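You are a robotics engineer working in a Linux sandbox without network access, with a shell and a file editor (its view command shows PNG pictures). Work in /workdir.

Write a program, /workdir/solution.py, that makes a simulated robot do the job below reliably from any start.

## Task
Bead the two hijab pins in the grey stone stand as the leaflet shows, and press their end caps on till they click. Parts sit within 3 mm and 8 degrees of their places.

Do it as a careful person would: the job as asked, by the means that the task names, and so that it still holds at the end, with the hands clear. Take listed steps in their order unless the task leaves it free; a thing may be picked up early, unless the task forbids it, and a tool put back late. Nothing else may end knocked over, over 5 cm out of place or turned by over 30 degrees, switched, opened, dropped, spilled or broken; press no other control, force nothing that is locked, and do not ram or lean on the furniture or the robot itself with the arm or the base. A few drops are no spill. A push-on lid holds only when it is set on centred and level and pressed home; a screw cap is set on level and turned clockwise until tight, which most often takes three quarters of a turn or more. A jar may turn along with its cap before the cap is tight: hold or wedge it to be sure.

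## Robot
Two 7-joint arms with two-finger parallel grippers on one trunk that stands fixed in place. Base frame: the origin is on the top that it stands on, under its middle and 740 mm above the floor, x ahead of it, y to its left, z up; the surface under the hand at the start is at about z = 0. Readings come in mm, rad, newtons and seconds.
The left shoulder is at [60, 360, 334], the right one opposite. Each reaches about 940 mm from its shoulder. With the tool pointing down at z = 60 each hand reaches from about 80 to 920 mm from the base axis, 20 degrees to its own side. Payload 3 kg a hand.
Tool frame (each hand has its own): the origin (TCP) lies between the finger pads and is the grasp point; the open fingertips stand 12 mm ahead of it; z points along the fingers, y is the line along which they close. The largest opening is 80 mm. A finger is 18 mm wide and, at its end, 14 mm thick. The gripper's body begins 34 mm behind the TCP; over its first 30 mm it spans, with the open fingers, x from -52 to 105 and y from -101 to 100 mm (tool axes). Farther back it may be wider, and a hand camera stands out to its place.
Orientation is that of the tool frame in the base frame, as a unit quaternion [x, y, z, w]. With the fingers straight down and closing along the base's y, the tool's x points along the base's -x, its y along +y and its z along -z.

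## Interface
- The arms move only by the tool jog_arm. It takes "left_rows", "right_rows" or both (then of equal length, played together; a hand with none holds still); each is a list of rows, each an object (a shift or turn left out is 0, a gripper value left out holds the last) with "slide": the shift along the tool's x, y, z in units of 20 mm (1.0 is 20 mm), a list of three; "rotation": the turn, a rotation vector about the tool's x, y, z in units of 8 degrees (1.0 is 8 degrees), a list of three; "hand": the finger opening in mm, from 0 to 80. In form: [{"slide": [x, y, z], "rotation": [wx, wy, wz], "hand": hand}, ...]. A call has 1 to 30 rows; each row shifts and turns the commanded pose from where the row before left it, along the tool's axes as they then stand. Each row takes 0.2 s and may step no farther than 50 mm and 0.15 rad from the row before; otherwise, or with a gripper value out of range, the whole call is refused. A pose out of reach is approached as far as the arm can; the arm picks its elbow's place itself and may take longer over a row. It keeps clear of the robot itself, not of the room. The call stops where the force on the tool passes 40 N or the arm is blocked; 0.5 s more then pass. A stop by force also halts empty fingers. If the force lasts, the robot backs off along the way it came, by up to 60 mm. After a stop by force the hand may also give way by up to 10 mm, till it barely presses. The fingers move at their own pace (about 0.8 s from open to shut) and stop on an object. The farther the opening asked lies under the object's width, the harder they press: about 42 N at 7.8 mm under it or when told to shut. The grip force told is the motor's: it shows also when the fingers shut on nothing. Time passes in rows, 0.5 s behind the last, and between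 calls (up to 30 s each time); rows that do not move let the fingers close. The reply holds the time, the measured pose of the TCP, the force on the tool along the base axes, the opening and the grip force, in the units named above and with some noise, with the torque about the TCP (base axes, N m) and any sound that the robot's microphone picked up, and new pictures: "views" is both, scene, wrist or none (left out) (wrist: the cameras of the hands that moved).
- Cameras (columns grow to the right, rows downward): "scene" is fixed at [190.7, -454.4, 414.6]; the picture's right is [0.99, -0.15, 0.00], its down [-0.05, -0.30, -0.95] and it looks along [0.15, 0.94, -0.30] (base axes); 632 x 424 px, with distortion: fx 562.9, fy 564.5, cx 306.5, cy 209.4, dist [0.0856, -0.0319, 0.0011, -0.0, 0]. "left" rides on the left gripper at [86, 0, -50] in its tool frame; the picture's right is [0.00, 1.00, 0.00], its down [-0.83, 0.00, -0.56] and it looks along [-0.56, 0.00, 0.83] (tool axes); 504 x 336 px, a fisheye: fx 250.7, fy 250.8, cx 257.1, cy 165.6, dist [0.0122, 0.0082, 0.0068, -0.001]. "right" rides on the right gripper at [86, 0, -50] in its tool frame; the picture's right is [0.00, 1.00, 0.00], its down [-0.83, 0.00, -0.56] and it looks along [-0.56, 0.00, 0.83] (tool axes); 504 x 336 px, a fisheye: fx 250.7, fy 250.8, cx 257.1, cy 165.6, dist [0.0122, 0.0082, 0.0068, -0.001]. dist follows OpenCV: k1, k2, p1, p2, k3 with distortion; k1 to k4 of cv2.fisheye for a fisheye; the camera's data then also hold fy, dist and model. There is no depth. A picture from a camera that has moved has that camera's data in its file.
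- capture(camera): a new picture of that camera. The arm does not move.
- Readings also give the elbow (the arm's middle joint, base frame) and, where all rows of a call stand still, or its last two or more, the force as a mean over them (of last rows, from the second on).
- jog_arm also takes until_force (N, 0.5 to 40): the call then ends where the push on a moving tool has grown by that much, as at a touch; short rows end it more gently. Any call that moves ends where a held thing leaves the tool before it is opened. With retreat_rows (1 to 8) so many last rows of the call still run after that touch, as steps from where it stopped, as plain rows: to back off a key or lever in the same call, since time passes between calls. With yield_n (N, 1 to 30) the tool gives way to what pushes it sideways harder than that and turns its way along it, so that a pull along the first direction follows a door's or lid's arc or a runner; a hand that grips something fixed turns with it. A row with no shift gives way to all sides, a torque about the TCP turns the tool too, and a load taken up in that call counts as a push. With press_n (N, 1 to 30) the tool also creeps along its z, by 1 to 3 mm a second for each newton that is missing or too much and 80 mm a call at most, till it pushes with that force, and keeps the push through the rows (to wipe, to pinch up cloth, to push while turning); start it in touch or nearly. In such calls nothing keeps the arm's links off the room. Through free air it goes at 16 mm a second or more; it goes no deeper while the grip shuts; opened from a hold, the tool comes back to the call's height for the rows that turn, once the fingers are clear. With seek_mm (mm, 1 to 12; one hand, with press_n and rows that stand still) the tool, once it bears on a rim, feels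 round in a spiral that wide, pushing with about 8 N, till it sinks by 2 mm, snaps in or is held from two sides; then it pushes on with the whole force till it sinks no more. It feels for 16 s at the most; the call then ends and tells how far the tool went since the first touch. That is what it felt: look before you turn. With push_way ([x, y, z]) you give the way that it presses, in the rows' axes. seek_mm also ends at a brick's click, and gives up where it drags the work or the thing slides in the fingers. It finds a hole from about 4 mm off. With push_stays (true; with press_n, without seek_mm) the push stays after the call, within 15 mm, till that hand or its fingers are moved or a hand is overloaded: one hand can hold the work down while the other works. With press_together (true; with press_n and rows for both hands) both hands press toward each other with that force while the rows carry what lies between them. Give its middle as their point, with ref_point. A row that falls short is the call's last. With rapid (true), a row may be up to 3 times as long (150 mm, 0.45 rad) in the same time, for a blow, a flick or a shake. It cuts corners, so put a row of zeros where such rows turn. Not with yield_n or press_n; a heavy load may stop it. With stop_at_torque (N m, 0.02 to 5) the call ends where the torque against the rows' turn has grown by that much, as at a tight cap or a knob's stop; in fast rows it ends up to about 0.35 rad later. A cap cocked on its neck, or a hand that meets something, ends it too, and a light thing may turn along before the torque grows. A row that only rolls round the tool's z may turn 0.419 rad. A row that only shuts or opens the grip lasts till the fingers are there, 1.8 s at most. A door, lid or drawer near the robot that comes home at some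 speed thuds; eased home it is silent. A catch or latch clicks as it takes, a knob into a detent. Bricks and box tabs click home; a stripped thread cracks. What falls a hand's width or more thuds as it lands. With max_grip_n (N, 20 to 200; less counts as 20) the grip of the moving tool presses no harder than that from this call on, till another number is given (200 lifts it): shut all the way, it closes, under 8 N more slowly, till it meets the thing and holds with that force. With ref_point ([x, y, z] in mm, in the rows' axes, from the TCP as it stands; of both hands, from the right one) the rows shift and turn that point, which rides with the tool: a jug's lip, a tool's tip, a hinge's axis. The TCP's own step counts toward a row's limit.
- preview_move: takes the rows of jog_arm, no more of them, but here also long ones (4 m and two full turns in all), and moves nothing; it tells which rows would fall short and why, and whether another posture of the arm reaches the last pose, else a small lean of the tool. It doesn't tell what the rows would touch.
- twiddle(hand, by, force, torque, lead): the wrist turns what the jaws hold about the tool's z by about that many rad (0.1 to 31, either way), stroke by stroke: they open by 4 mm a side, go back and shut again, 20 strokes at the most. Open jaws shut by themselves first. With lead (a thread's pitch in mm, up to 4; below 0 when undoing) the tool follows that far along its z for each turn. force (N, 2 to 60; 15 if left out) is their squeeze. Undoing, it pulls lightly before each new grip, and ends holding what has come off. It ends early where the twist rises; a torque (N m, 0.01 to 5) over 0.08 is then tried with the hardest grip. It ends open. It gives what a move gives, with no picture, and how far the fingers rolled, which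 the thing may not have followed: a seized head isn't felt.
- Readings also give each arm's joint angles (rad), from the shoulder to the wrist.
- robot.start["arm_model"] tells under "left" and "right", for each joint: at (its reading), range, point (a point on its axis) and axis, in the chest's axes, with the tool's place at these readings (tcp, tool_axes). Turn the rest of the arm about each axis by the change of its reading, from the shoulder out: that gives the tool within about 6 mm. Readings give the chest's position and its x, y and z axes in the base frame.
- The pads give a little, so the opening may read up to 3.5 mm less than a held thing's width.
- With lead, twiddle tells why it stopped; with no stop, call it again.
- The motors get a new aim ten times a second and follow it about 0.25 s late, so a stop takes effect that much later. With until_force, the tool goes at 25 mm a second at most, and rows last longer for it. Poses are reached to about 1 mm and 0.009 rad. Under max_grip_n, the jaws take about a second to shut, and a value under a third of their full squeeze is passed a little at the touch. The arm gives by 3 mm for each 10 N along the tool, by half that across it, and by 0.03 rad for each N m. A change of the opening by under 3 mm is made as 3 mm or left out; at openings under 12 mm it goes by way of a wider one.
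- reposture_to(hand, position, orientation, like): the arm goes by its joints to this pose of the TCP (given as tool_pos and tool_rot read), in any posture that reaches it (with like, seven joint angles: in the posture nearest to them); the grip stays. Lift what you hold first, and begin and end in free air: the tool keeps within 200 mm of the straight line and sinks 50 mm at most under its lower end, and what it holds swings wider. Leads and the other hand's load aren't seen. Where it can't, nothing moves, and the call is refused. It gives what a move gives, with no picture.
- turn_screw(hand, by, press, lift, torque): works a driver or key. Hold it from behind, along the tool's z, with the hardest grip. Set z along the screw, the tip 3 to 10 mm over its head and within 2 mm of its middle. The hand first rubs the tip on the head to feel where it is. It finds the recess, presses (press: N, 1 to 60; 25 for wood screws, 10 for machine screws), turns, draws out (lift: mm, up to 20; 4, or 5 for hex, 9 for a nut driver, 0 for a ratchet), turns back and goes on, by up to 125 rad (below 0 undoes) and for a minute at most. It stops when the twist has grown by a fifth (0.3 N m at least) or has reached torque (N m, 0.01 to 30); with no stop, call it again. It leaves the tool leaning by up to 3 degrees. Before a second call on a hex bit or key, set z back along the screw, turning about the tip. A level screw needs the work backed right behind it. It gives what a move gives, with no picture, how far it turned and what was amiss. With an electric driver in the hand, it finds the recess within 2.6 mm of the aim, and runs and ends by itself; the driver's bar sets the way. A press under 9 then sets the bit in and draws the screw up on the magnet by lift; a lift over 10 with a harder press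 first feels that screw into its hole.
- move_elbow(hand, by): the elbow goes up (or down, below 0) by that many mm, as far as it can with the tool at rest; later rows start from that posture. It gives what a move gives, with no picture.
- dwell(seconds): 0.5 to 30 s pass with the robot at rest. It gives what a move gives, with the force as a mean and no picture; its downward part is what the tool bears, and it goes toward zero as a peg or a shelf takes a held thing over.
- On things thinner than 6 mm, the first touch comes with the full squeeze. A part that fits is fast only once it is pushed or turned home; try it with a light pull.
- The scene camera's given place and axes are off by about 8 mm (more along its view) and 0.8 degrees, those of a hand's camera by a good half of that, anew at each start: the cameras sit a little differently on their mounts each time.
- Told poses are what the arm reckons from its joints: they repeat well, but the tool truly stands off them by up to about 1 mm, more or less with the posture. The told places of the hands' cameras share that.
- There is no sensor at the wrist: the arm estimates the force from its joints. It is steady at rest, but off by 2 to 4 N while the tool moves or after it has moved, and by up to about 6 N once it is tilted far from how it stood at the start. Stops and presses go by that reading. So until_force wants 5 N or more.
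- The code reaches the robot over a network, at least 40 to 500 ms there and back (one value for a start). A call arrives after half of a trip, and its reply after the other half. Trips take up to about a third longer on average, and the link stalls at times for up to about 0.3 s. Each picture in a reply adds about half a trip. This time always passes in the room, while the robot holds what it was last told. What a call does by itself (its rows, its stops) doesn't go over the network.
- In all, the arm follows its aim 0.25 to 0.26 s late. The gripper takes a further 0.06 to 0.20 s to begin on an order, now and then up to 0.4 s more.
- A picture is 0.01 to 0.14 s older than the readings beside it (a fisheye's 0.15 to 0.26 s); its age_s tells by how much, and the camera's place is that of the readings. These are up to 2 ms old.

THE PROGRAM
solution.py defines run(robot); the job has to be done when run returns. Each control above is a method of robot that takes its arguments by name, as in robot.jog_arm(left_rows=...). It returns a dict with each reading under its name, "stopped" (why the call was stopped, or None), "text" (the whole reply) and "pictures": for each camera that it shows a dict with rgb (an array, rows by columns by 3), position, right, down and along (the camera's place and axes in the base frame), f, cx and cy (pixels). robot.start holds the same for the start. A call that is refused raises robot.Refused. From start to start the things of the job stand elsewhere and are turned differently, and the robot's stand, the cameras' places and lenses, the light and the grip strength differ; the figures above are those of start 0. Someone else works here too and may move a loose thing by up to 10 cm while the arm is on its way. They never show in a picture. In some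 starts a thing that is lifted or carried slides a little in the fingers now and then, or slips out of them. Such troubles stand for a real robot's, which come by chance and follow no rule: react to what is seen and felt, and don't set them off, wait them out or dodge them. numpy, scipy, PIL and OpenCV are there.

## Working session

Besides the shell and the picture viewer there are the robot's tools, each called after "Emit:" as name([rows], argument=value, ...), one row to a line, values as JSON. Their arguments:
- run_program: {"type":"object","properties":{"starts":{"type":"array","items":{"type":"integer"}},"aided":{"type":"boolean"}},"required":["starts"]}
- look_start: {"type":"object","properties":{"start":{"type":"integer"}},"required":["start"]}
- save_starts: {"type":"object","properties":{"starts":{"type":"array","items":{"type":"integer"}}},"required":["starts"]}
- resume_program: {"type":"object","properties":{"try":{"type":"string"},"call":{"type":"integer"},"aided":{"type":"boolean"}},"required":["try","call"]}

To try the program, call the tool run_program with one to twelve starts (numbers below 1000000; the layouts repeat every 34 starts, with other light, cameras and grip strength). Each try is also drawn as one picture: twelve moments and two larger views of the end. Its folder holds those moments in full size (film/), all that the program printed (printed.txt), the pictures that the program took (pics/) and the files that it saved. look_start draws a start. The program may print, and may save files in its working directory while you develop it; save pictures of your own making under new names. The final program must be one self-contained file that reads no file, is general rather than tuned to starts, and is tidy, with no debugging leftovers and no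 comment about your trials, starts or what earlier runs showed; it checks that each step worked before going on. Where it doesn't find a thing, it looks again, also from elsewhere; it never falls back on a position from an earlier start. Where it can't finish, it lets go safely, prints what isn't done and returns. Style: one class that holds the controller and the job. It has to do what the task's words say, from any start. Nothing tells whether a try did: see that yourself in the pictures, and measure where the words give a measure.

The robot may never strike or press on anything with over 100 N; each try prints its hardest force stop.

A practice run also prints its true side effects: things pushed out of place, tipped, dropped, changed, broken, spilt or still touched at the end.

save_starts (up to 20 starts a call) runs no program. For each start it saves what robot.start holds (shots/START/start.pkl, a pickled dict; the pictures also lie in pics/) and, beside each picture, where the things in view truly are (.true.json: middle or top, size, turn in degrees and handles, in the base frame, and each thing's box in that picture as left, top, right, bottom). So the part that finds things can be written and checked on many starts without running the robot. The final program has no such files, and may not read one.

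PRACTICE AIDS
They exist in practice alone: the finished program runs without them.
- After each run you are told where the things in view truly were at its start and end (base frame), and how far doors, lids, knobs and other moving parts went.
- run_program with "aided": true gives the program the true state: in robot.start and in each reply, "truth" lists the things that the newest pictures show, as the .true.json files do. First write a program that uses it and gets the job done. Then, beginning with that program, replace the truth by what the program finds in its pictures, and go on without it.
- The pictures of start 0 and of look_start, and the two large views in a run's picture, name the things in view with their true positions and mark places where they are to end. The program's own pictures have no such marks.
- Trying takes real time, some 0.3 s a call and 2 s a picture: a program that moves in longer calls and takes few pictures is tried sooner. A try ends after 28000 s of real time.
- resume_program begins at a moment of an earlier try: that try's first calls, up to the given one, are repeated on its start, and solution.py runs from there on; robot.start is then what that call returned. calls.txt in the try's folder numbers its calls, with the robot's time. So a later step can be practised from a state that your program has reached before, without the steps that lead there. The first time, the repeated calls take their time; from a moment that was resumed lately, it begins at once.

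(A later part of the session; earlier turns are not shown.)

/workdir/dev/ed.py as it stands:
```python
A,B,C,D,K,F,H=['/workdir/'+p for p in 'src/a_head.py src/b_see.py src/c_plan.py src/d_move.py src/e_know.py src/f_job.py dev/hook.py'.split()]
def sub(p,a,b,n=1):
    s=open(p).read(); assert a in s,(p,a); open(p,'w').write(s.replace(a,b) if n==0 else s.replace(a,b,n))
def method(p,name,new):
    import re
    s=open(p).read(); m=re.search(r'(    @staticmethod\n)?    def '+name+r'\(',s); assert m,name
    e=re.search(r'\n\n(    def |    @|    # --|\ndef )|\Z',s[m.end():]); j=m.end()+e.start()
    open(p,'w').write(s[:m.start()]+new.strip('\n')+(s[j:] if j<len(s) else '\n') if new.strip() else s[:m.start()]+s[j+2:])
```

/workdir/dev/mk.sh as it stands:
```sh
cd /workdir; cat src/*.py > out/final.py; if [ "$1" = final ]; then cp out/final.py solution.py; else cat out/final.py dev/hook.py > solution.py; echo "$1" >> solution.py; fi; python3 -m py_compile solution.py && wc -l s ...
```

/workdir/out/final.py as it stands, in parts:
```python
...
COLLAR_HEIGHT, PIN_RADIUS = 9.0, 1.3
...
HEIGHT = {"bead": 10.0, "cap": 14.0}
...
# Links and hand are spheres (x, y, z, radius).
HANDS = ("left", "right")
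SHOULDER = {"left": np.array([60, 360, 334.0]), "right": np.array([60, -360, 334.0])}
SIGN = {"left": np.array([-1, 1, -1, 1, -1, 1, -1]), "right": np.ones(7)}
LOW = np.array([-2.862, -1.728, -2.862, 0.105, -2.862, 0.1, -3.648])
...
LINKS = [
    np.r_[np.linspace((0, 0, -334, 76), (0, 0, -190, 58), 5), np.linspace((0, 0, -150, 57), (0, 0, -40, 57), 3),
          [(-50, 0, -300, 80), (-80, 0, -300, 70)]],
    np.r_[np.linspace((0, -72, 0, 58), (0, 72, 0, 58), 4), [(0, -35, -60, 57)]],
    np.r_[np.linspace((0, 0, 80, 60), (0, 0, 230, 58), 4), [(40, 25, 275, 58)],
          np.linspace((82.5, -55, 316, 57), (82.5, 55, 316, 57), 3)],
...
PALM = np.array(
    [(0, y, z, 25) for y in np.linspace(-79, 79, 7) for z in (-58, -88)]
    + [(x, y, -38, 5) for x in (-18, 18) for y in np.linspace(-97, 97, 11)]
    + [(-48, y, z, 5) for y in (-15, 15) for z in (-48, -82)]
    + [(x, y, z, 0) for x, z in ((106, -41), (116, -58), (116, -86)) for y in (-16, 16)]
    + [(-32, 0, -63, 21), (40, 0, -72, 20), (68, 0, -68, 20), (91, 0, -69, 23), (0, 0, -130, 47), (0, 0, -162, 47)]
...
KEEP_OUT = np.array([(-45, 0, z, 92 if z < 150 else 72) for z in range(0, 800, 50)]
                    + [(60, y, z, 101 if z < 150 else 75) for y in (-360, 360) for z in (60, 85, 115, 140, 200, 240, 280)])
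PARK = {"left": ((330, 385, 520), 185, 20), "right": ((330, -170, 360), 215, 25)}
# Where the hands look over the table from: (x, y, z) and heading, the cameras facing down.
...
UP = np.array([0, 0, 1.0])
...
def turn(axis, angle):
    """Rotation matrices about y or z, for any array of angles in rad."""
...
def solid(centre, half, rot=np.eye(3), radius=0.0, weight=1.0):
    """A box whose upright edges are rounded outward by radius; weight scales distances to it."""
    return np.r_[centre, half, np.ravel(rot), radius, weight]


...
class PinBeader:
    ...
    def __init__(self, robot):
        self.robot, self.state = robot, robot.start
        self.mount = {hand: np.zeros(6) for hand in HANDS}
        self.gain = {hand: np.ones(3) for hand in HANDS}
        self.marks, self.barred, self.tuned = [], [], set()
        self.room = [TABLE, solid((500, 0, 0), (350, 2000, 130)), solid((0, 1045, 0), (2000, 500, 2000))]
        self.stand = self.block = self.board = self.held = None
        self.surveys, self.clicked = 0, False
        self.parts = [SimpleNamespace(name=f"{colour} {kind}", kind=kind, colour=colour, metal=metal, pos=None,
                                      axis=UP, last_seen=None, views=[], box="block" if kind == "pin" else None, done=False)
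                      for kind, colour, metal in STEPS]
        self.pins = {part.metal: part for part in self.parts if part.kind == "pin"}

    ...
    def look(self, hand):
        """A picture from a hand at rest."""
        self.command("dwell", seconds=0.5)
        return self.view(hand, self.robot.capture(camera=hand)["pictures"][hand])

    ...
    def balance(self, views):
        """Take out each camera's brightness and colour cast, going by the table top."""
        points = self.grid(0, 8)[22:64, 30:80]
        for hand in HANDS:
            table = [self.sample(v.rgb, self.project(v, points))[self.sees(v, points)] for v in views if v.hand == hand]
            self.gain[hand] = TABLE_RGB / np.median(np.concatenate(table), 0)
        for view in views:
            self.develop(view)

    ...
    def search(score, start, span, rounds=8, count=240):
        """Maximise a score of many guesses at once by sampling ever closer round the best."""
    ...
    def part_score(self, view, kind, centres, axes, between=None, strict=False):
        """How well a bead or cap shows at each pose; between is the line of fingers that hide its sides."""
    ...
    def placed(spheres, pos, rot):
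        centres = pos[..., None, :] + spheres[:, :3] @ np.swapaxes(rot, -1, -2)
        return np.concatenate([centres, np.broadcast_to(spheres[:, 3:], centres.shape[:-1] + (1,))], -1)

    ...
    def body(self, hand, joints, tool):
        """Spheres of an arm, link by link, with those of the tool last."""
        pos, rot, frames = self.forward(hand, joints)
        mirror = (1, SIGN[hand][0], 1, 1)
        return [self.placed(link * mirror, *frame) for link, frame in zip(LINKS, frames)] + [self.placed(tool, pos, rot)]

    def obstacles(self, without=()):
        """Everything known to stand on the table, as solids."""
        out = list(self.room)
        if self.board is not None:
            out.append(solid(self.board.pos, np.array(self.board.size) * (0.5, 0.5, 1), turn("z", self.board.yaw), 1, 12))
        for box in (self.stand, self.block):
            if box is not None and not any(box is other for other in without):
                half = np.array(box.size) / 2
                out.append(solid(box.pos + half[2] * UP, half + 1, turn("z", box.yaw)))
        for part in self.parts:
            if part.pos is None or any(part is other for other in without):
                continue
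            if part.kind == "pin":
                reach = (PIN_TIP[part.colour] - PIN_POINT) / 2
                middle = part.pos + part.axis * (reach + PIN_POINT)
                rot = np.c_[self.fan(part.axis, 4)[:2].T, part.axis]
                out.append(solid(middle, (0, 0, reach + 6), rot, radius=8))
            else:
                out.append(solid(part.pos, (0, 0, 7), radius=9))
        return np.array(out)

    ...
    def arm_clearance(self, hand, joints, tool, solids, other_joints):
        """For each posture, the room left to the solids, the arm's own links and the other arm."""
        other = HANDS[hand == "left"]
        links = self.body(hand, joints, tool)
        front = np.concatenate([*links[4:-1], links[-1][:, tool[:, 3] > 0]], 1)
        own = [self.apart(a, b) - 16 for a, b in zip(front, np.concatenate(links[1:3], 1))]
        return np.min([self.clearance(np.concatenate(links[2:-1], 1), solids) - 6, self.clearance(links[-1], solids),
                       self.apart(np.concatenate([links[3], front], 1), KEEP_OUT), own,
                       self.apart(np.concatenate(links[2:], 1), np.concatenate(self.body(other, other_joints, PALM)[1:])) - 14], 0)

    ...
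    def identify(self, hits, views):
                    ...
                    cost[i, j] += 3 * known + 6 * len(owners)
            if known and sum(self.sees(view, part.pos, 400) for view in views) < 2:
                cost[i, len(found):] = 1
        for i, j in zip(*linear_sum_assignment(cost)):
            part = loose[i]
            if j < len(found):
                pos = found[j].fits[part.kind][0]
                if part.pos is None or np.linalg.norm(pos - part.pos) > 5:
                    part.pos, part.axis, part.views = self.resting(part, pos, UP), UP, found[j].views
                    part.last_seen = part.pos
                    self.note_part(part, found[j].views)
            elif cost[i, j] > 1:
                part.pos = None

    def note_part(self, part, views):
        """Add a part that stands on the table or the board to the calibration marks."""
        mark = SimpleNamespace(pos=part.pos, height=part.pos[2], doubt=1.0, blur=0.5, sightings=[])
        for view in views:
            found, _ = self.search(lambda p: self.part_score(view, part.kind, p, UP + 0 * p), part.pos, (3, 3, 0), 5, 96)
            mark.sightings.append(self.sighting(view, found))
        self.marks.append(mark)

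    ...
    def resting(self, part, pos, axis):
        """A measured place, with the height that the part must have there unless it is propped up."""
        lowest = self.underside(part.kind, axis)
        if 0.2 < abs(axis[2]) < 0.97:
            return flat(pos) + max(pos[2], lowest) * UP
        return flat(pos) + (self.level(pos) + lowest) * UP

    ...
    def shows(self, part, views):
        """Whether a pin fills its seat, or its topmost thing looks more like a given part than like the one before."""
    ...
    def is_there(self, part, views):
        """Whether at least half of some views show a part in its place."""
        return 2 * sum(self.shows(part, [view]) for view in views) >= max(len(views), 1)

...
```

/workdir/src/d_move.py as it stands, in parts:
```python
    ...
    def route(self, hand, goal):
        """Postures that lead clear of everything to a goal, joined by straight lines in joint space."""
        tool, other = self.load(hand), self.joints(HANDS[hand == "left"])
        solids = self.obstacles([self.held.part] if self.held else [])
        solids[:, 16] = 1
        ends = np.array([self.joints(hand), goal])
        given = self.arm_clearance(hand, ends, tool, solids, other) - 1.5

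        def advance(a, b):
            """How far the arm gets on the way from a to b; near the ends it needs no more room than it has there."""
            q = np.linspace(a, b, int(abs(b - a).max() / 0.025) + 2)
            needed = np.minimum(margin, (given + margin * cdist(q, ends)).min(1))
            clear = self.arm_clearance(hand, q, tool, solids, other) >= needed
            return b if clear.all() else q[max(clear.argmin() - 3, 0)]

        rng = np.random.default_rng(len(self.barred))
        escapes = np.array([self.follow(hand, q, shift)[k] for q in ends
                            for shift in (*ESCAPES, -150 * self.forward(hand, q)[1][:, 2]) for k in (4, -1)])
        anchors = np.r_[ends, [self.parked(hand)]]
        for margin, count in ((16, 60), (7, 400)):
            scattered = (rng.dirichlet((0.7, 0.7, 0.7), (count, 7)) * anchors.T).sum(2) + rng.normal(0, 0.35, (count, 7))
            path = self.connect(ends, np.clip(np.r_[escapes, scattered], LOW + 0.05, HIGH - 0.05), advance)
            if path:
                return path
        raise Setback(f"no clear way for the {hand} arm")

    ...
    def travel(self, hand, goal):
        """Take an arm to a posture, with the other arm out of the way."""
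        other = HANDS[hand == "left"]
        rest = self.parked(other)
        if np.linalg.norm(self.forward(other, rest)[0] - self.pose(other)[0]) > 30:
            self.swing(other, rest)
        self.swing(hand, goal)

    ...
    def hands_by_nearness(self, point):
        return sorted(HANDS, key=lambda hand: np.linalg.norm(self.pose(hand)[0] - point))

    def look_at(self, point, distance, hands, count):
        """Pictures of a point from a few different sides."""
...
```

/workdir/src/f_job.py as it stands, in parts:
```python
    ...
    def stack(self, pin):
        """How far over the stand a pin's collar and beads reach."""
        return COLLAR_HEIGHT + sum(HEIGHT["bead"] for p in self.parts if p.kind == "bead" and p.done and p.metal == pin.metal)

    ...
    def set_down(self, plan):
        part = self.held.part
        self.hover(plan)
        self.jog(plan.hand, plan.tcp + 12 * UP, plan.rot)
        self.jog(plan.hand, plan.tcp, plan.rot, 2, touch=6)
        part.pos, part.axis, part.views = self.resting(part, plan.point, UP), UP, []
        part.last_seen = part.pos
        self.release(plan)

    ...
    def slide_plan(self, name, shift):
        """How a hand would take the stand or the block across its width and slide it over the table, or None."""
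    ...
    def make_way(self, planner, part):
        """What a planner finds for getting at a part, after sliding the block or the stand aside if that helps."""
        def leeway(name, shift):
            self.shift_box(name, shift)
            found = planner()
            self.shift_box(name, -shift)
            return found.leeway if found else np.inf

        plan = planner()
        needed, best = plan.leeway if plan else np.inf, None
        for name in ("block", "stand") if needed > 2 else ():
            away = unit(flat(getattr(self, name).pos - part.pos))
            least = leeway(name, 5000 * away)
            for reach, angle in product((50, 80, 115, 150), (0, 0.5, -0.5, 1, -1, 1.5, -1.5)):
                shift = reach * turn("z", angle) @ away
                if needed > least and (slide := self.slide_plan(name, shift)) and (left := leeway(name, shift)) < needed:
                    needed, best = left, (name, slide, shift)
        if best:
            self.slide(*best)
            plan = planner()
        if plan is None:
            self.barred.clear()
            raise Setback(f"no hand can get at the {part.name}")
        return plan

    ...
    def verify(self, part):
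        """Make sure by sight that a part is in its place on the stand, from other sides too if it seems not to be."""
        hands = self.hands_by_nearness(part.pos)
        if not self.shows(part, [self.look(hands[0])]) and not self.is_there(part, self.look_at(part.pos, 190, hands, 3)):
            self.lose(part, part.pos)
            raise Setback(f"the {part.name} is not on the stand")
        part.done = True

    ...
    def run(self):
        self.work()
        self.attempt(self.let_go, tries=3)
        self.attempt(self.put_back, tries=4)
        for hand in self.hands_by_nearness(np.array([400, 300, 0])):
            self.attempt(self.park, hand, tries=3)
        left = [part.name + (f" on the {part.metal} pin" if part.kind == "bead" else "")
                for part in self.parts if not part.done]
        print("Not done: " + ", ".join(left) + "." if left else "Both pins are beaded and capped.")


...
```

```bash
cd /workdir/dev; cat > e11.py <<'E'
from ed import *
sub(A,'''                    + [(60, y, z, 101 if z < 150 else 75) for y in (-360, 360) for z in (60, 85, 115, 140, 200, 240, 280)])''',
'''                    + [(60, y, z, 101 if z < 150 else 75)
                       for y in (-360, 360) for z in (60, 85, 115, 140, 200, 240, 280)])''')
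sub(A,'''        self.parts = [SimpleNamespace(name=f"{colour} {kind}", kind=kind, colour=colour, metal=metal, pos=None,
                                      axis=UP, last_seen=None, views=[], box="block" if kind == "pin" else None, done=False)''',
'''        self.parts = [SimpleNamespace(name=f"{colour} {kind}", kind=kind, colour=colour, metal=metal, done=False,
                                      pos=None, axis=UP, last_seen=None, box="block" if kind == "pin" else None)''')
sub(C,'''        return [self.placed(link * mirror, *frame) for link, frame in zip(LINKS, frames)] + [self.placed(tool, pos, rot)]''',
'''        links = [self.placed(link * mirror, *frame) for link, frame in zip(LINKS, frames)]
        return links + [self.placed(tool, pos, rot)]''')
sub(C,'''            out.append(solid(self.board.pos, np.array(self.board.size) * (0.5, 0.5, 1), turn("z", self.board.yaw), 1, 12))''',
'''            half = np.array(self.board.size) * (0.5, 0.5, 1)
            out.append(solid(self.board.pos, half, turn("z", self.board.yaw), radius=1, weight=12))''')
sub(C,'''        other = HANDS[hand == "left"]
        links = self.body(hand, joints, tool)
''','''        links = self.body(hand, joints, tool)
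        other = np.concatenate(self.body(OTHER[hand], other_joints, PALM)[1:])
''')
sub(C,'np.concatenate(self.body(other, other_joints, PALM)[1:])) - 14], 0)','other) - 14], 0)')
for p in (C,D,F): sub(p,'HANDS[hand == "left"]','OTHER[hand]',0)
sub(A,'''HANDS = ("left", "right")
''','''HANDS = ("left", "right")
OTHER = {"left": "right", "right": "left"}
''')
sub(D,'''            scattered = (rng.dirichlet((0.7, 0.7, 0.7), (count, 7)) * anchors.T).sum(2) + rng.normal(0, 0.35, (count, 7))
''','''            blends = rng.dirichlet((0.7, 0.7, 0.7), (count, 7))
            scattered = (blends * anchors.T).sum(2) + rng.normal(0, 0.35, (count, 7))
''')
sub(K,'''            found, _ = self.search(lambda p: self.part_score(view, part.kind, p, UP + 0 * p), part.pos, (3, 3, 0), 5, 96)
''','''            found, _ = self.search(lambda p: self.part_score(view, part.kind, p, UP + 0 * p),
                                   part.pos, (3, 3, 0), 5, 96)
''')
sub(K,'''part.pos, part.axis, part.views = self.resting(part, pos, UP), UP, found[j].views''','''part.pos, part.axis = self.resting(part, pos, UP), UP''')
sub(F,'''part.pos, part.axis, part.views = self.resting(part, plan.point, UP), UP, []''','''part.pos, part.axis = self.resting(part, plan.point, UP), UP''')
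sub(F,'''        return COLLAR_HEIGHT + sum(HEIGHT["bead"] for p in self.parts if p.kind == "bead" and p.done and p.metal == pin.metal)''',
'''        beads = [part for part in self.parts if part.kind == "bead" and part.done and part.metal == pin.metal]
        return COLLAR_HEIGHT + len(beads) * HEIGHT["bead"]''')
sub(F,'''                if needed > least and (slide := self.slide_plan(name, shift)) and (left := leeway(name, shift)) < needed:
''','''                slide = needed > least and self.slide_plan(name, shift)
                if slide and (left := leeway(name, shift)) < needed:
''')
sub(F,'''        if not self.shows(part, [self.look(hands[0])]) and not self.is_there(part, self.look_at(part.pos, 190, hands, 3)):
''','''        seen = self.shows(part, [self.look(hands[0])]) or self.is_there(part, self.look_at(part.pos, 190, hands, 3))
        if not seen:
''')
sub(F,'for hand in self.hands_by_nearness(np.array([400, 300, 0])):','for hand in HANDS:')
E
python3 e11.py; cd ..; grep -n "\.views" src/*.py; sh dev/mk.sh;  awk 'length>120{print FILENAME": "FNR": "length}' src/*.py
```

```text
src/e_know.py:124:                    self.note_part(part, found[j].views)
1871 solution.py
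```

Emit:
run_program(starts=[139,158,179,184,189,192,196,198,174,175,176,177], aided=true)

```text
start 139: the program ran to its end; ended at 661 s after 475 calls; force stops 0; side effects: none; picture: runs/034_start139/film.png
truly, at the start (base frame, mm): pin stand middle [244.0, 347.0, 26.0], turned -27.0 degrees; hijab pin middle [249.0, 190.0, 55.0], turned -98.0 degrees; bead middle [278.0, 74.0, 5.0], turned 124.0 degrees; bead middle [448.0, 67.0, 5.0], turned 119.0 degrees; bead middle [462.0, 371.0, 10.0], turned 134.0 degrees; bead middle [510.0, 132.0, 5.0], turned -60.0 degrees; hijab pin middle [296.0, 184.0, 50.0], turned -98.0 degrees; bead middle [396.0, 204.0, 10.0], turned -85.0 degrees; bead middle [475.0, 267.0, 10.0], turned 112.0 degrees; bead middle [421.0, 434.0, 5.0], turned -173.0 degrees; end cap middle [279.0, 470.0, 7.0], turned 108.0 degrees; end cap middle [336.0, 463.0, 7.0], turned -66.0 degrees; leaflet middle [643.0, 276.0, 133.0], turned -89.0 degrees; rolled hijab middle [387.0, -50.0, 46.0], turned -115.0 degrees; long divider middle [494.0, -195.0, 35.0], turned -90.0 degrees; wooden block middle [273.0, 187.0, 25.0], turned -8.0 degrees
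truly, at the end (base frame, mm): pin stand middle [244.0, 347.0, 26.0], turned -27.0 degrees; hijab pin middle [219.0, 359.0, 57.0], turned 33.0 degrees; bead middle [219.0, 359.0, 66.0], turned -20.0 degrees; bead middle [218.0, 360.0, 96.0], turned 47.0 degrees; bead middle [219.0, 360.0, 86.0], turned -137.0 degrees; bead middle [219.0, 359.0, 76.0], turned -98.0 degrees; hijab pin middle [269.0, 334.0, 52.0], turned -143.0 degrees; bead middle [269.0, 333.0, 66.0], turned -89.0 degrees; bead middle [269.0, 334.0, 76.0], turned -38.0 degrees; bead middle [270.0, 334.0, 86.0], turned -135.0 degrees; end cap middle [219.0, 359.0, 109.0], turned -162.0 degrees; end cap middle [269.0, 334.0, 99.0], turned 13.0 degrees; rolled hijab middle [307.0, -130.0, 46.0], turned -23.0 degrees; rolled hijab middle [387.0, -130.0, 46.0], turned 44.0 degrees; rolled hijab middle [227.0, -130.0, 46.0], turned -90.0 degrees; rolled hijab middle [307.0, -50.0, 46.0], turned 178.0 degrees
Setback: the silver pin slipped from the fingers.
Setback: the white bead slipped from the fingers.
Both pins are beaded and capped.
cpu 53

start 158: the program ran to its end; ended at 813 s after 536 calls; force stops 0; side effects: none; picture: runs/034_start158/film.png
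truly, at the start (base frame, mm): pin stand middle [259.0, 395.0, 26.0], turned 131.0 degrees; hijab pin middle [223.0, 276.0, 55.0], turned -128.0 degrees; bead middle [469.0, 135.0, 10.0], turned 138.0 degrees; bead middle [477.0, 261.0, 10.0], turned -158.0 degrees; bead middle [440.0, 398.0, 5.0], turned -86.0 degrees; bead middle [326.0, 255.0, 5.0], turned -168.0 degrees; hijab pin middle [261.0, 246.0, 50.0], turned -128.0 degrees; bead middle [412.0, 337.0, 5.0], turned 111.0 degrees; bead middle [378.0, 411.0, 5.0], turned -17.0 degrees; bead middle [534.0, 415.0, 5.0], turned 106.0 degrees; end cap middle [181.0, 502.0, 7.0], turned 8.0 degrees; end cap middle [390.0, 461.0, 7.0], turned 24.0 degrees; rolled hijab middle [437.0, 0.0, 46.0], turned -115.0 degrees; rolled hijab middle [437.0, -80.0, 46.0], turned 44.0 degrees; rolled hijab middle [357.0, 0.0, 46.0], turned 178.0 degrees; rolled hijab middle [357.0, -80.0, 46.0], turned -23.0 degrees
truly, at the end (base frame, mm): pin stand middle [259.0, 395.0, 26.0], turned 131.0 degrees; hijab pin middle [278.0, 373.0, 57.0], turned -93.0 degrees; bead middle [278.0, 373.0, 66.0], turned 142.0 degrees; bead middle [278.0, 374.0, 76.0], turned -159.0 degrees; bead middle [278.0, 373.0, 86.0], turned -77.0 degrees; bead middle [278.0, 374.0, 96.0], turned -144.0 degrees; hijab pin middle [241.0, 416.0, 52.0], turned 166.0 degrees; bead middle [240.0, 415.0, 66.0], turned 171.0 degrees; bead middle [240.0, 416.0, 76.0], turned 72.0 degrees; bead middle [241.0, 415.0, 86.0], turned -4.0 degrees; end cap middle [278.0, 373.0, 109.0], turned 90.0 degrees; end cap middle [241.0, 416.0, 99.0], turned 69.0 degrees; rolled hijab middle [357.0, -80.0, 46.0], turned -23.0 degrees; rolled hijab middle [277.0, -80.0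, 46.0], turned -90.0 degrees; rolled hijab middle [437.0, -80.0, 46.0], turned 44.0 degrees; bamboo organiser middle [336.0, -270.0, 32.0], turned -90.0 degrees
Setback: the left arm did not get through.
Setback: the left arm did not get through.
Setback: the silver pin has to be taken another way.
Setback: the green bead slipped from the fingers.
Both pins are beaded and capped.
cpu 81

start 179: the program ran to its end; ended at 587 s after 427 calls; force stops 0; side effects: none; picture: runs/034_start179/film.png
truly, at the start (base frame, mm): pin stand middle [70.0, 147.0, 26.0], turned -117.0 degrees; hijab pin middle [246.0, 90.0, 55.0], turned -84.0 degrees; bead middle [465.0, 397.0, 5.0], turned 31.0 degrees; bead middle [199.0, 277.0, 5.0], turned -31.0 degrees; bead middle [332.0, 290.0, 5.0], turned -154.0 degrees; bead middle [518.0, 233.0, 5.0], turned -159.0 degrees; hijab pin middle [293.0, 95.0, 50.0], turned -84.0 degrees; bead middle [263.0, 277.0, 5.0], turned 63.0 degrees; bead middle [415.0, 57.0, 5.0], turned 62.0 degrees; bead middle [264.0, 195.0, 5.0], turned 131.0 degrees; end cap middle [316.0, 408.0, 7.0], turned 27.0 degrees; end cap middle [234.0, 326.0, 7.0], turned -55.0 degrees; rolled hijab middle [387.0, -50.0, 46.0], turned -115.0 degrees; rolled hijab middle [387.0, -130.0, 46.0], turned 44.0 degrees; rolled hijab middle [307.0, -50.0, 46.0], turned 178.0 degrees; long divider middle [494.0, -195.0, 35.0], turned -90.0 degrees
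truly, at the end (base frame, mm): pin stand middle [70.0, 147.0, 26.0], turned -117.0 degrees; bead middle [82.0, 173.0, 66.0], turned 123.0 degrees; bead middle [82.0, 173.0, 76.0], turned -22.0 degrees; bead middle [83.0, 172.0, 86.0], turned -164.0 degrees; bead middle [82.0, 173.0, 96.0], turned 2.0 degrees; hijab pin middle [57.0, 123.0, 52.0], turned -59.0 degrees; bead middle [57.0, 122.0, 66.0], turned 111.0 degrees; bead middle [57.0, 123.0, 76.0], turned 53.0 degrees; bead middle [56.0, 123.0, 86.0], turned 58.0 degrees; end cap middle [82.0, 173.0, 109.0], turned 55.0 degrees; end cap middle [57.0, 123.0, 99.0], turned 15.0 degrees; rolled hijab middle [307.0, -130.0, 46.0], turned -23.0 degrees; rolled hijab middle [387.0, -130.0, 46.0], turned 44.0 degrees; rolled hijab middle [227.0, -130.0, 46.0], turned -90.0 degrees; rolled hijab middle [307.0, -50.0, 46.0], turned 178.0 degrees; rolled hijab middle [387.0, -50.0, 46.0], turned -115.0 degrees
Both pins are beaded and capped.
cpu 54

start 184: the program ran to its end; ended at 704 s after 473 calls; force stops 0; side effects: none; picture: runs/034_start184/film.png
truly, at the start (base frame, mm): pin stand middle [286.0, 320.0, 26.0], turned 51.0 degrees; hijab pin middle [327.0, 175.0, 55.0], turned -82.0 degrees; bead middle [560.0, 452.0, 5.0], turned 86.0 degrees; bead middle [555.0, 129.0, 10.0], turned -95.0 degrees; bead middle [396.0, 426.0, 5.0], turned 12.0 degrees; bead middle [379.0, 274.0, 5.0], turned -72.0 degrees; hijab pin middle [375.0, 182.0, 50.0], turned -82.0 degrees; bead middle [370.0, 391.0, 5.0], turned -98.0 degrees; bead middle [349.0, 104.0, 5.0], turned 48.0 degrees; bead middle [400.0, 328.0, 5.0], turned 131.0 degrees; end cap middle [160.0, 386.0, 7.0], turned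 7.0 degrees; end cap middle [412.0, 377.0, 7.0], turned -83.0 degrees; rolled hijab middle [437.0, 0.0, 46.0], turned -115.0 degrees; rolled hijab middle [357.0, 0.0, 46.0], turned 178.0 degrees; rolled hijab middle [437.0, -80.0, 46.0], turned 44.0 degrees; bead board middle [502.0, 219.0, 3.0], turned -92.0 degrees
truly, at the end (base frame, mm): pin stand middle [286.0, 320.0, 26.0], turned 51.0 degrees; hijab pin middle [268.0, 298.0, 57.0], turned 141.0 degrees; bead middle [269.0, 298.0, 66.0], turned -116.0 degrees; bead middle [268.0, 298.0, 96.0], turned -15.0 degrees; bead middle [268.0, 298.0, 86.0], turned 24.0 degrees; bead middle [268.0, 298.0, 76.0], turned -143.0 degrees; bead middle [303.0, 341.0, 66.0], turned -109.0 degrees; bead middle [304.0, 342.0, 76.0], turned 167.0 degrees; bead middle [303.0, 342.0, 86.0], turned 92.0 degrees; end cap middle [268.0, 298.0, 109.0], turned 34.0 degrees; end cap middle [303.0, 342.0, 99.0], turned -72.0 degrees; rolled hijab middle [357.0, -80.0, 46.0], turned -23.0 degrees; rolled hijab middle [277.0, -80.0, 46.0], turned -90.0 degrees; rolled hijab middle [437.0, -80.0, 46.0], turned 44.0 degrees; bamboo organiser middle [336.0, -270.0, 32.0], turned -90.0 degrees; rolled hijab middle [357.0, 0.0, 46.0], turned 178.0 degrees
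Both pins are beaded and capped.
cpu 65

start 189: the program ran to its end; ended at 784 s after 543 calls; force stops 0; side effects: none; picture: runs/034_start189/film.png
truly, at the start (base frame, mm): pin stand middle [253.0, 336.0, 26.0], turned 172.0 degrees; hijab pin middle [216.0, 118.0, 55.0], turned -53.0 degrees; bead middle [155.0, 440.0, 5.0], turned -14.0 degrees; bead middle [321.0, 395.0, 5.0], turned 4.0 degrees; bead middle [388.0, 470.0, 5.0], turned -17.0 degrees; bead middle [463.0, 309.0, 10.0], turned -122.0 degrees; hijab pin middle [254.0, 147.0, 50.0], turned -53.0 degrees; bead middle [511.0, 183.0, 5.0], turned 76.0 degrees; bead middle [363.0, 406.0, 5.0], turned -33.0 degrees; bead middle [512.0, 233.0, 5.0], turned 65.0 degrees; end cap middle [167.0, 369.0, 7.0], turned -56.0 degrees; end cap middle [411.0, 405.0, 7.0], turned -68.0 degrees; leaflet middle [640.0, 260.0, 133.0], turned -88.0 degrees; bead board middle [423.0, 201.0, 3.0], turned -85.0 degrees; rolled hijab middle [387.0, -50.0, 46.0], turned -115.0 degrees; rolled hijab middle [387.0, -130.0, 46.0], turned 44.0 degrees
truly, at the end (base frame, mm): pin stand middle [253.0, 337.0, 26.0], turned 171.0 degrees; hijab pin middle [281.0, 333.0, 57.0], turned 108.0 degrees; bead middle [280.0, 332.0, 66.0], turned 55.0 degrees; bead middle [281.0, 332.0, 76.0], turned 1.0 degrees; bead middle [281.0, 332.0, 86.0], turned 116.0 degrees; bead middle [282.0, 332.0, 96.0], turned 48.0 degrees; hijab pin middle [226.0, 342.0, 52.0], turned 62.0 degrees; bead middle [227.0, 342.0, 66.0], turned -98.0 degrees; bead middle [227.0, 342.0, 76.0], turned 37.0 degrees; bead middle [227.0, 342.0, 86.0], turned -151.0 degrees; end cap middle [281.0, 333.0, 109.0], turned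 -179.0 degrees; end cap middle [226.0, 342.0, 99.0], turned 52.0 degrees; rolled hijab middle [307.0, -130.0, 46.0], turned -23.0 degrees; rolled hijab middle [387.0, -130.0, 46.0], turned 44.0 degrees; rolled hijab middle [227.0, -130.0, 46.0], turned -90.0 degrees; rolled hijab middle [307.0, -50.0, 46.0], turned 178.0 degrees
Both pins are beaded and capped.
cpu 169

start 192: the program ran to its end; ended at 642 s after 491 calls; force stops 0; side effects: none; picture: runs/034_start192/film.png
truly, at the start (base frame, mm): pin stand middle [259.0, 395.0, 26.0], turned 131.0 degrees; hijab pin middle [223.0, 276.0, 55.0], turned -128.0 degrees; bead middle [469.0, 135.0, 10.0], turned 138.0 degrees; bead middle [477.0, 261.0, 10.0], turned -158.0 degrees; bead middle [440.0, 398.0, 5.0], turned -86.0 degrees; bead middle [326.0, 255.0, 5.0], turned -168.0 degrees; hijab pin middle [261.0, 246.0, 50.0], turned -128.0 degrees; bead middle [412.0, 337.0, 5.0], turned 111.0 degrees; bead middle [378.0, 411.0, 5.0], turned -17.0 degrees; bead middle [534.0, 415.0, 5.0], turned 106.0 degrees; end cap middle [181.0, 502.0, 7.0], turned 8.0 degrees; end cap middle [390.0, 461.0, 7.0], turned 24.0 degrees; rolled hijab middle [437.0, 0.0, 46.0], turned -115.0 degrees; rolled hijab middle [437.0, -80.0, 46.0], turned 44.0 degrees; wooden block middle [242.0, 261.0, 25.0], turned -38.0 degrees; rolled hijab middle [357.0, 0.0, 46.0], turned 178.0 degrees
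truly, at the end (base frame, mm): pin stand middle [259.0, 395.0, 26.0], turned 131.0 degrees; hijab pin middle [278.0, 373.0, 57.0], turned -93.0 degrees; bead middle [278.0, 373.0, 66.0], turned 68.0 degrees; bead middle [278.0, 373.0, 76.0], turned -118.0 degrees; bead middle [278.0, 373.0, 86.0], turned -78.0 degrees; bead middle [278.0, 373.0, 96.0], turned -142.0 degrees; hijab pin middle [241.0, 416.0, 52.0], turned 173.0 degrees; bead middle [242.0, 416.0, 66.0], turned 170.0 degrees; bead middle [242.0, 416.0, 76.0], turned 72.0 degrees; bead middle [242.0, 417.0, 86.0], turned -4.0 degrees; end cap middle [278.0, 373.0, 109.0], turned 71.0 degrees; end cap middle [241.0, 416.0, 99.0], turned 65.0 degrees; rolled hijab middle [357.0, -80.0, 46.0], turned -23.0 degrees; rolled hijab middle [277.0, -80.0, 46.0], turned -90.0 degrees; rolled hijab middle [437.0, -80.0, 46.0], turned 44.0 degrees; bamboo organiser middle [336.0, -270.0, 32.0], turned -90.0 degrees
Setback: the left arm did not get through.
Setback: the left arm did not get through.
Setback: the silver pin has to be taken another way.
Both pins are beaded and capped.
cpu 75

start 196: the program ran to its end; ended at 748 s after 597 calls; force stops 0; side effects: none; picture: runs/034_start196/film.png
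truly, at the start (base frame, mm): pin stand middle [232.0, 430.0, 26.0], turned -155.0 degrees; hijab pin middle [222.0, 331.0, 55.0], turned -100.0 degrees; bead middle [386.0, 480.0, 5.0], turned 21.0 degrees; bead middle [414.0, 145.0, 5.0], turned -98.0 degrees; bead middle [509.0, 186.0, 5.0], turned 25.0 degrees; bead middle [473.0, 150.0, 5.0], turned 136.0 degrees; hijab pin middle [270.0, 323.0, 50.0], turned -100.0 degrees; bead middle [514.0, 316.0, 5.0], turned 145.0 degrees; bead middle [344.0, 236.0, 5.0], turned -142.0 degrees; bead middle [327.0, 439.0, 5.0], turned -88.0 degrees; end cap middle [135.0, 503.0, 7.0], turned -85.0 degrees; end cap middle [286.0, 531.0, 7.0], turned 109.0 degrees; bead board middle [437.0, 340.0, 3.0], turned -90.0 degrees; wooden block middle [246.0, 327.0, 25.0], turned -10.0 degrees; rolled hijab middle [387.0, 50.0, 46.0], turned -115.0 degrees; leaflet middle [641.0, 370.0, 133.0], turned -90.0 degrees
truly, at the end (base frame, mm): pin stand middle [232.0, 430.0, 26.0], turned -155.0 degrees; hijab pin middle [257.0, 442.0, 57.0], turned -155.0 degrees; bead middle [257.0, 441.0, 66.0], turned 40.0 degrees; bead middle [257.0, 442.0, 76.0], turned 171.0 degrees; bead middle [257.0, 442.0, 86.0], turned -159.0 degrees; bead middle [257.0, 442.0, 96.0], turned 57.0 degrees; hijab pin middle [206.0, 418.0, 52.0], turned -85.0 degrees; bead middle [206.0, 418.0, 66.0], turned -54.0 degrees; bead middle [207.0, 418.0, 76.0], turned -165.0 degrees; bead middle [206.0, 418.0, 86.0], turned 134.0 degrees; end cap middle [257.0, 442.0, 109.0], turned -105.0 degrees; end cap middle [206.0, 418.0, 99.0], turned 90.0 degrees; rolled hijab middle [307.0, -30.0, 46.0], turned -23.0 degrees; bamboo organiser middle [286.0, -220.0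, 32.0], turned -90.0 degrees; rolled hijab middle [387.0, -30.0, 46.0], turned 44.0 degrees; long divider middle [459.0, -95.0, 35.0], turned -90.0 degrees
Setback: the left arm did not get through.
Setback: the left arm did not get through.
Setback: the black bead has to be taken another way.
Setback: the fingers did not close rightly on the silver cap.
Both pins are beaded and capped.
cpu 77

start 198: the program ran to its end; ended at 678 s after 493 calls; force stops 0; side effects: none; picture: runs/034_start198/film.png
truly, at the start (base frame, mm): pin stand middle [309.0, 33.0, 26.0], turned 176.0 degrees; hijab pin middle [186.0, 182.0, 55.0], turned -89.0 degrees; bead middle [264.0, 320.0, 5.0], turned -125.0 degrees; bead middle [286.0, 432.0, 5.0], turned -60.0 degrees; bead middle [510.0, 194.0, 5.0], turned 6.0 degrees; bead middle [323.0, 283.0, 5.0], turned 18.0 degrees; hijab pin middle [234.0, 183.0, 50.0], turned -89.0 degrees; bead middle [314.0, 180.0, 5.0], turned 134.0 degrees; bead middle [447.0, 105.0, 5.0], turned 76.0 degrees; bead middle [353.0, 469.0, 5.0], turned -61.0 degrees; end cap middle [137.0, 272.0, 7.0], turned 147.0 degrees; end cap middle [237.0, 383.0, 7.0], turned 25.0 degrees; leaflet middle [638.0, 244.0, 133.0], turned -88.0 degrees; rolled hijab middle [387.0, -50.0, 46.0], turned -115.0 degrees; rolled hijab middle [387.0, -130.0, 46.0], turned 44.0 degrees; long divider middle [494.0, -195.0, 35.0], turned -90.0 degrees
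truly, at the end (base frame, mm): pin stand middle [309.0, 33.0, 26.0], turned 176.0 degrees; hijab pin middle [337.0, 31.0, 57.0], turned -39.0 degrees; bead middle [337.0, 30.0, 66.0], turned -95.0 degrees; bead middle [336.0, 30.0, 76.0], turned 24.0 degrees; bead middle [337.0, 31.0, 86.0], turned -101.0 degrees; bead middle [337.0, 30.0, 96.0], turned 39.0 degrees; hijab pin middle [281.0, 35.0, 52.0], turned -10.0 degrees; bead middle [280.0, 35.0, 66.0], turned -133.0 degrees; bead middle [281.0, 35.0, 76.0], turned 145.0 degrees; bead middle [280.0, 35.0, 86.0], turned 178.0 degrees; end cap middle [337.0, 31.0, 109.0], turned -29.0 degrees; end cap middle [281.0, 35.0, 99.0], turned 165.0 degrees; rolled hijab middle [307.0, -130.0, 46.0], turned -23.0 degrees; rolled hijab middle [387.0, -130.0, 46.0], turned 44.0 degrees; rolled hijab middle [227.0, -130.0, 46.0], turned -90.0 degrees; rolled hijab middle [307.0, -50.0, 46.0], turned 178.0 degrees
Both pins are beaded and capped.
cpu 69

start 174: the program ran to its end; ended at 564 s after 442 calls; force stops 0; side effects: none; picture: runs/034_start174/film.png
truly, at the start (base frame, mm): pin stand middle [232.0, 305.0, 26.0], turned -162.0 degrees; hijab pin middle [318.0, 205.0, 55.0], turned -84.0 degrees; bead middle [402.0, 307.0, 5.0], turned 43.0 degrees; bead middle [324.0, 520.0, 5.0], turned -133.0 degrees; bead middle [546.0, 145.0, 5.0], turned -153.0 degrees; bead middle [462.0, 145.0, 5.0], turned 23.0 degrees; hijab pin middle [365.0, 210.0, 50.0], turned -84.0 degrees; bead middle [509.0, 206.0, 10.0], turned -99.0 degrees; bead middle [366.0, 477.0, 5.0], turned -35.0 degrees; bead middle [558.0, 463.0, 5.0], turned 130.0 degrees; end cap middle [178.0, 407.0, 7.0],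 turned -100.0 degrees; end cap middle [338.0, 359.0, 7.0], turned -135.0 degrees; rolled hijab middle [437.0, 0.0, 46.0], turned -115.0 degrees; rolled hijab middle [437.0, -80.0, 46.0], turned 44.0 degrees; rolled hijab middle [357.0, 0.0, 46.0], turned 178.0 degrees; rolled hijab middle [357.0, -80.0, 46.0], turned -23.0 degrees
truly, at the end (base frame, mm): pin stand middle [232.0, 305.0, 26.0], turned -162.0 degrees; bead middle [259.0, 313.0, 66.0], turned 23.0 degrees; bead middle [259.0, 313.0, 96.0], turned -92.0 degrees; bead middle [258.0, 313.0, 86.0], turned -32.0 degrees; bead middle [258.0, 313.0, 76.0], turned 25.0 degrees; hijab pin middle [205.0, 296.0, 52.0], turned 103.0 degrees; bead middle [205.0, 296.0, 66.0], turned 33.0 degrees; bead middle [205.0, 295.0, 76.0], turned -89.0 degrees; bead middle [205.0, 296.0, 86.0], turned -109.0 degrees; end cap middle [258.0, 313.0, 109.0], turned -150.0 degrees; end cap middle [205.0, 296.0, 99.0], turned 134.0 degrees; rolled hijab middle [357.0, -80.0, 46.0], turned -23.0 degrees; rolled hijab middle [277.0, -80.0, 46.0], turned -90.0 degrees; rolled hijab middle [437.0, -80.0, 46.0], turned 44.0 degrees; bamboo organiser middle [336.0, -270.0, 32.0], turned -90.0 degrees; rolled hijab middle [357.0, 0.0, 46.0], turned 178.0 degrees
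Both pins are beaded and capped.
cpu 42

start 175: the program ran to its end; ended at 546 s after 443 calls; force stops 0; side effects: none; picture: runs/034_start175/film.png
truly, at the start (base frame, mm): pin stand middle [262.0, 346.0, 26.0], turned 167.0 degrees; hijab pin middle [318.0, 160.0, 55.0], turned -80.0 degrees; bead middle [540.0, 454.0, 5.0], turned -34.0 degrees; bead middle [381.0, 318.0, 5.0], turned 6.0 degrees; bead middle [343.0, 98.0, 5.0], turned -22.0 degrees; bead middle [481.0, 277.0, 10.0], turned 178.0 degrees; hijab pin middle [365.0, 168.0, 50.0], turned -80.0 degrees; bead middle [241.0, 145.0, 5.0], turned 113.0 degrees; bead middle [262.0, 242.0, 5.0], turned -102.0 degrees; bead middle [522.0, 136.0, 5.0], turned 92.0 degrees; end cap middle [205.0, 484.0, 7.0], turned -17.0 degrees; end cap middle [389.0, 239.0, 7.0], turned 65.0 degrees; leaflet middle [687.0, 282.0, 133.0], turned -88.0 degrees; rolled hijab middle [437.0, 0.0, 46.0], turned -115.0 degrees; rolled hijab middle [437.0, -80.0, 46.0], turned 44.0 degrees; rolled hijab middle [357.0, 0.0, 46.0], turned 178.0 degrees
truly, at the end (base frame, mm): pin stand middle [262.0, 346.0, 26.0], turned 167.0 degrees; hijab pin middle [289.0, 339.0, 57.0], turned -23.0 degrees; bead middle [290.0, 339.0, 66.0], turned 172.0 degrees; bead middle [289.0, 340.0, 76.0], turned 18.0 degrees; bead middle [289.0, 340.0, 86.0], turned 86.0 degrees; bead middle [289.0, 339.0, 96.0], turned -153.0 degrees; hijab pin middle [235.0, 352.0, 52.0], turned -54.0 degrees; bead middle [235.0, 352.0, 66.0], turned -87.0 degrees; bead middle [235.0, 352.0, 76.0], turned 179.0 degrees; bead middle [235.0, 352.0, 86.0], turned 113.0 degrees; end cap middle [289.0, 339.0, 109.0], turned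 -36.0 degrees; end cap middle [235.0, 352.0, 99.0], turned -14.0 degrees; rolled hijab middle [357.0, -80.0, 46.0], turned -23.0 degrees; rolled hijab middle [277.0, -80.0, 46.0], turned -90.0 degrees; rolled hijab middle [437.0, -80.0, 46.0], turned 44.0 degrees; bamboo organiser middle [336.0, -270.0, 32.0], turned -90.0 degrees
Both pins are beaded and capped.
cpu 54

start 176: the program ran to its end; ended at 548 s after 430 calls; force stops 0; side effects: none; picture: runs/034_start176/film.png
truly, at the start (base frame, mm): pin stand middle [225.0, 424.0, 26.0], turned 128.0 degrees; hijab pin middle [265.0, 274.0, 55.0], turned -113.0 degrees; bead middle [465.0, 366.0, 10.0], turned 97.0 degrees; bead middle [502.0, 295.0, 10.0], turned 59.0 degrees; bead middle [450.0, 567.0, 5.0], turned 106.0 degrees; bead middle [322.0, 343.0, 5.0], turned 96.0 degrees; hijab pin middle [309.0, 256.0, 50.0], turned -113.0 degrees; bead middle [411.0, 192.0, 5.0], turned 24.0 degrees; bead middle [503.0, 429.0, 10.0], turned -138.0 degrees; bead middle [225.0, 569.0, 5.0], turned -100.0 degrees; end cap middle [315.0, 440.0, 7.0], turned 113.0 degrees; end cap middle [396.0, 476.0, 7.0], turned -63.0 degrees; rolled hijab middle [437.0, 100.0, 46.0], turned -115.0 degrees; rolled hijab middle [437.0, 20.0, 46.0], turned 44.0 degrees; long divider middle [509.0, -45.0, 35.0], turned -90.0 degrees; long divider middle [544.0, -45.0, 35.0], turned -90.0 degrees
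truly, at the end (base frame, mm): pin stand middle [225.0, 424.0, 26.0], turned 128.0 degrees; hijab pin middle [242.0, 402.0, 57.0], turned 7.0 degrees; bead middle [243.0, 401.0, 66.0], turned -114.0 degrees; bead middle [243.0, 402.0, 76.0], turned 36.0 degrees; bead middle [243.0, 401.0, 86.0], turned 118.0 degrees; bead middle [242.0, 401.0, 96.0], turned 70.0 degrees; hijab pin middle [208.0, 447.0, 52.0], turned -39.0 degrees; bead middle [208.0, 447.0, 66.0], turned 40.0 degrees; bead middle [208.0, 448.0, 76.0], turned -179.0 degrees; bead middle [208.0, 447.0, 86.0], turned -60.0 degrees; end cap middle [242.0, 402.0, 109.0], turned 134.0 degrees; end cap middle [208.0, 447.0, 99.0], turned -30.0 degrees; bamboo organiser middle [336.0, -170.0, 32.0], turned -90.0 degrees; rolled hijab middle [357.0, 20.0, 46.0], turned -23.0 degrees; rolled hijab middle [277.0, 20.0, 46.0], turned -90.0 degrees; rolled hijab middle [437.0, 20.0, 46.0], turned 44.0 degrees
Both pins are beaded and capped.
cpu 51

start 177: the program ran to its end; ended at 524 s after 431 calls; force stops 0; side effects: none; picture: runs/034_start177/film.png
truly, at the start (base frame, mm): pin stand middle [435.0, 461.0, 26.0], turned -177.0 degrees; hijab pin middle [263.0, 205.0, 55.0], turned -78.0 degrees; bead middle [542.0, 262.0, 10.0], turned -45.0 degrees; bead middle [448.0, 193.0, 10.0], turned 105.0 degrees; bead middle [305.0, 345.0, 5.0], turned 52.0 degrees; bead middle [389.0, 366.0, 5.0], turned 140.0 degrees; hijab pin middle [310.0, 215.0, 50.0], turned -78.0 degrees; bead middle [499.0, 110.0, 5.0], turned 59.0 degrees; bead middle [155.0, 259.0, 5.0], turned -31.0 degrees; bead middle [505.0, 270.0, 10.0], turned 88.0 degrees; end cap middle [156.0, 431.0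, 7.0], turned -58.0 degrees; end cap middle [380.0, 299.0, 7.0], turned 20.0 degrees; rolled hijab middle [437.0, 0.0, 46.0], turned -115.0 degrees; rolled hijab middle [437.0, -80.0, 46.0], turned 44.0 degrees; rolled hijab middle [357.0, 0.0, 46.0], turned 178.0 degrees; leaflet middle [687.0, 334.0, 133.0], turned -94.0 degrees
truly, at the end (base frame, mm): pin stand middle [435.0, 461.0, 26.0], turned -177.0 degrees; hijab pin middle [463.0, 463.0, 57.0], turned 24.0 degrees; bead middle [462.0, 462.0, 66.0], turned 166.0 degrees; bead middle [463.0, 462.0, 96.0], turned 134.0 degrees; bead middle [462.0, 463.0, 86.0], turned 32.0 degrees; bead middle [463.0, 463.0, 76.0], turned -149.0 degrees; hijab pin middle [407.0, 459.0, 52.0], turned 109.0 degrees; bead middle [407.0, 459.0, 66.0], turned -177.0 degrees; bead middle [407.0, 460.0, 76.0], turned -137.0 degrees; bead middle [407.0, 459.0, 86.0], turned -101.0 degrees; end cap middle [463.0, 463.0, 109.0], turned 160.0 degrees; end cap middle [407.0, 459.0, 99.0], turned 58.0 degrees; rolled hijab middle [357.0, -80.0, 46.0], turned -23.0 degrees; rolled hijab middle [277.0, -80.0, 46.0], turned -90.0 degrees; rolled hijab middle [437.0, -80.0, 46.0], turned 44.0 degrees; bamboo organiser middle [336.0, -270.0, 32.0], turned -90.0 degrees
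Both pins are beaded and capped.
cpu 56
```

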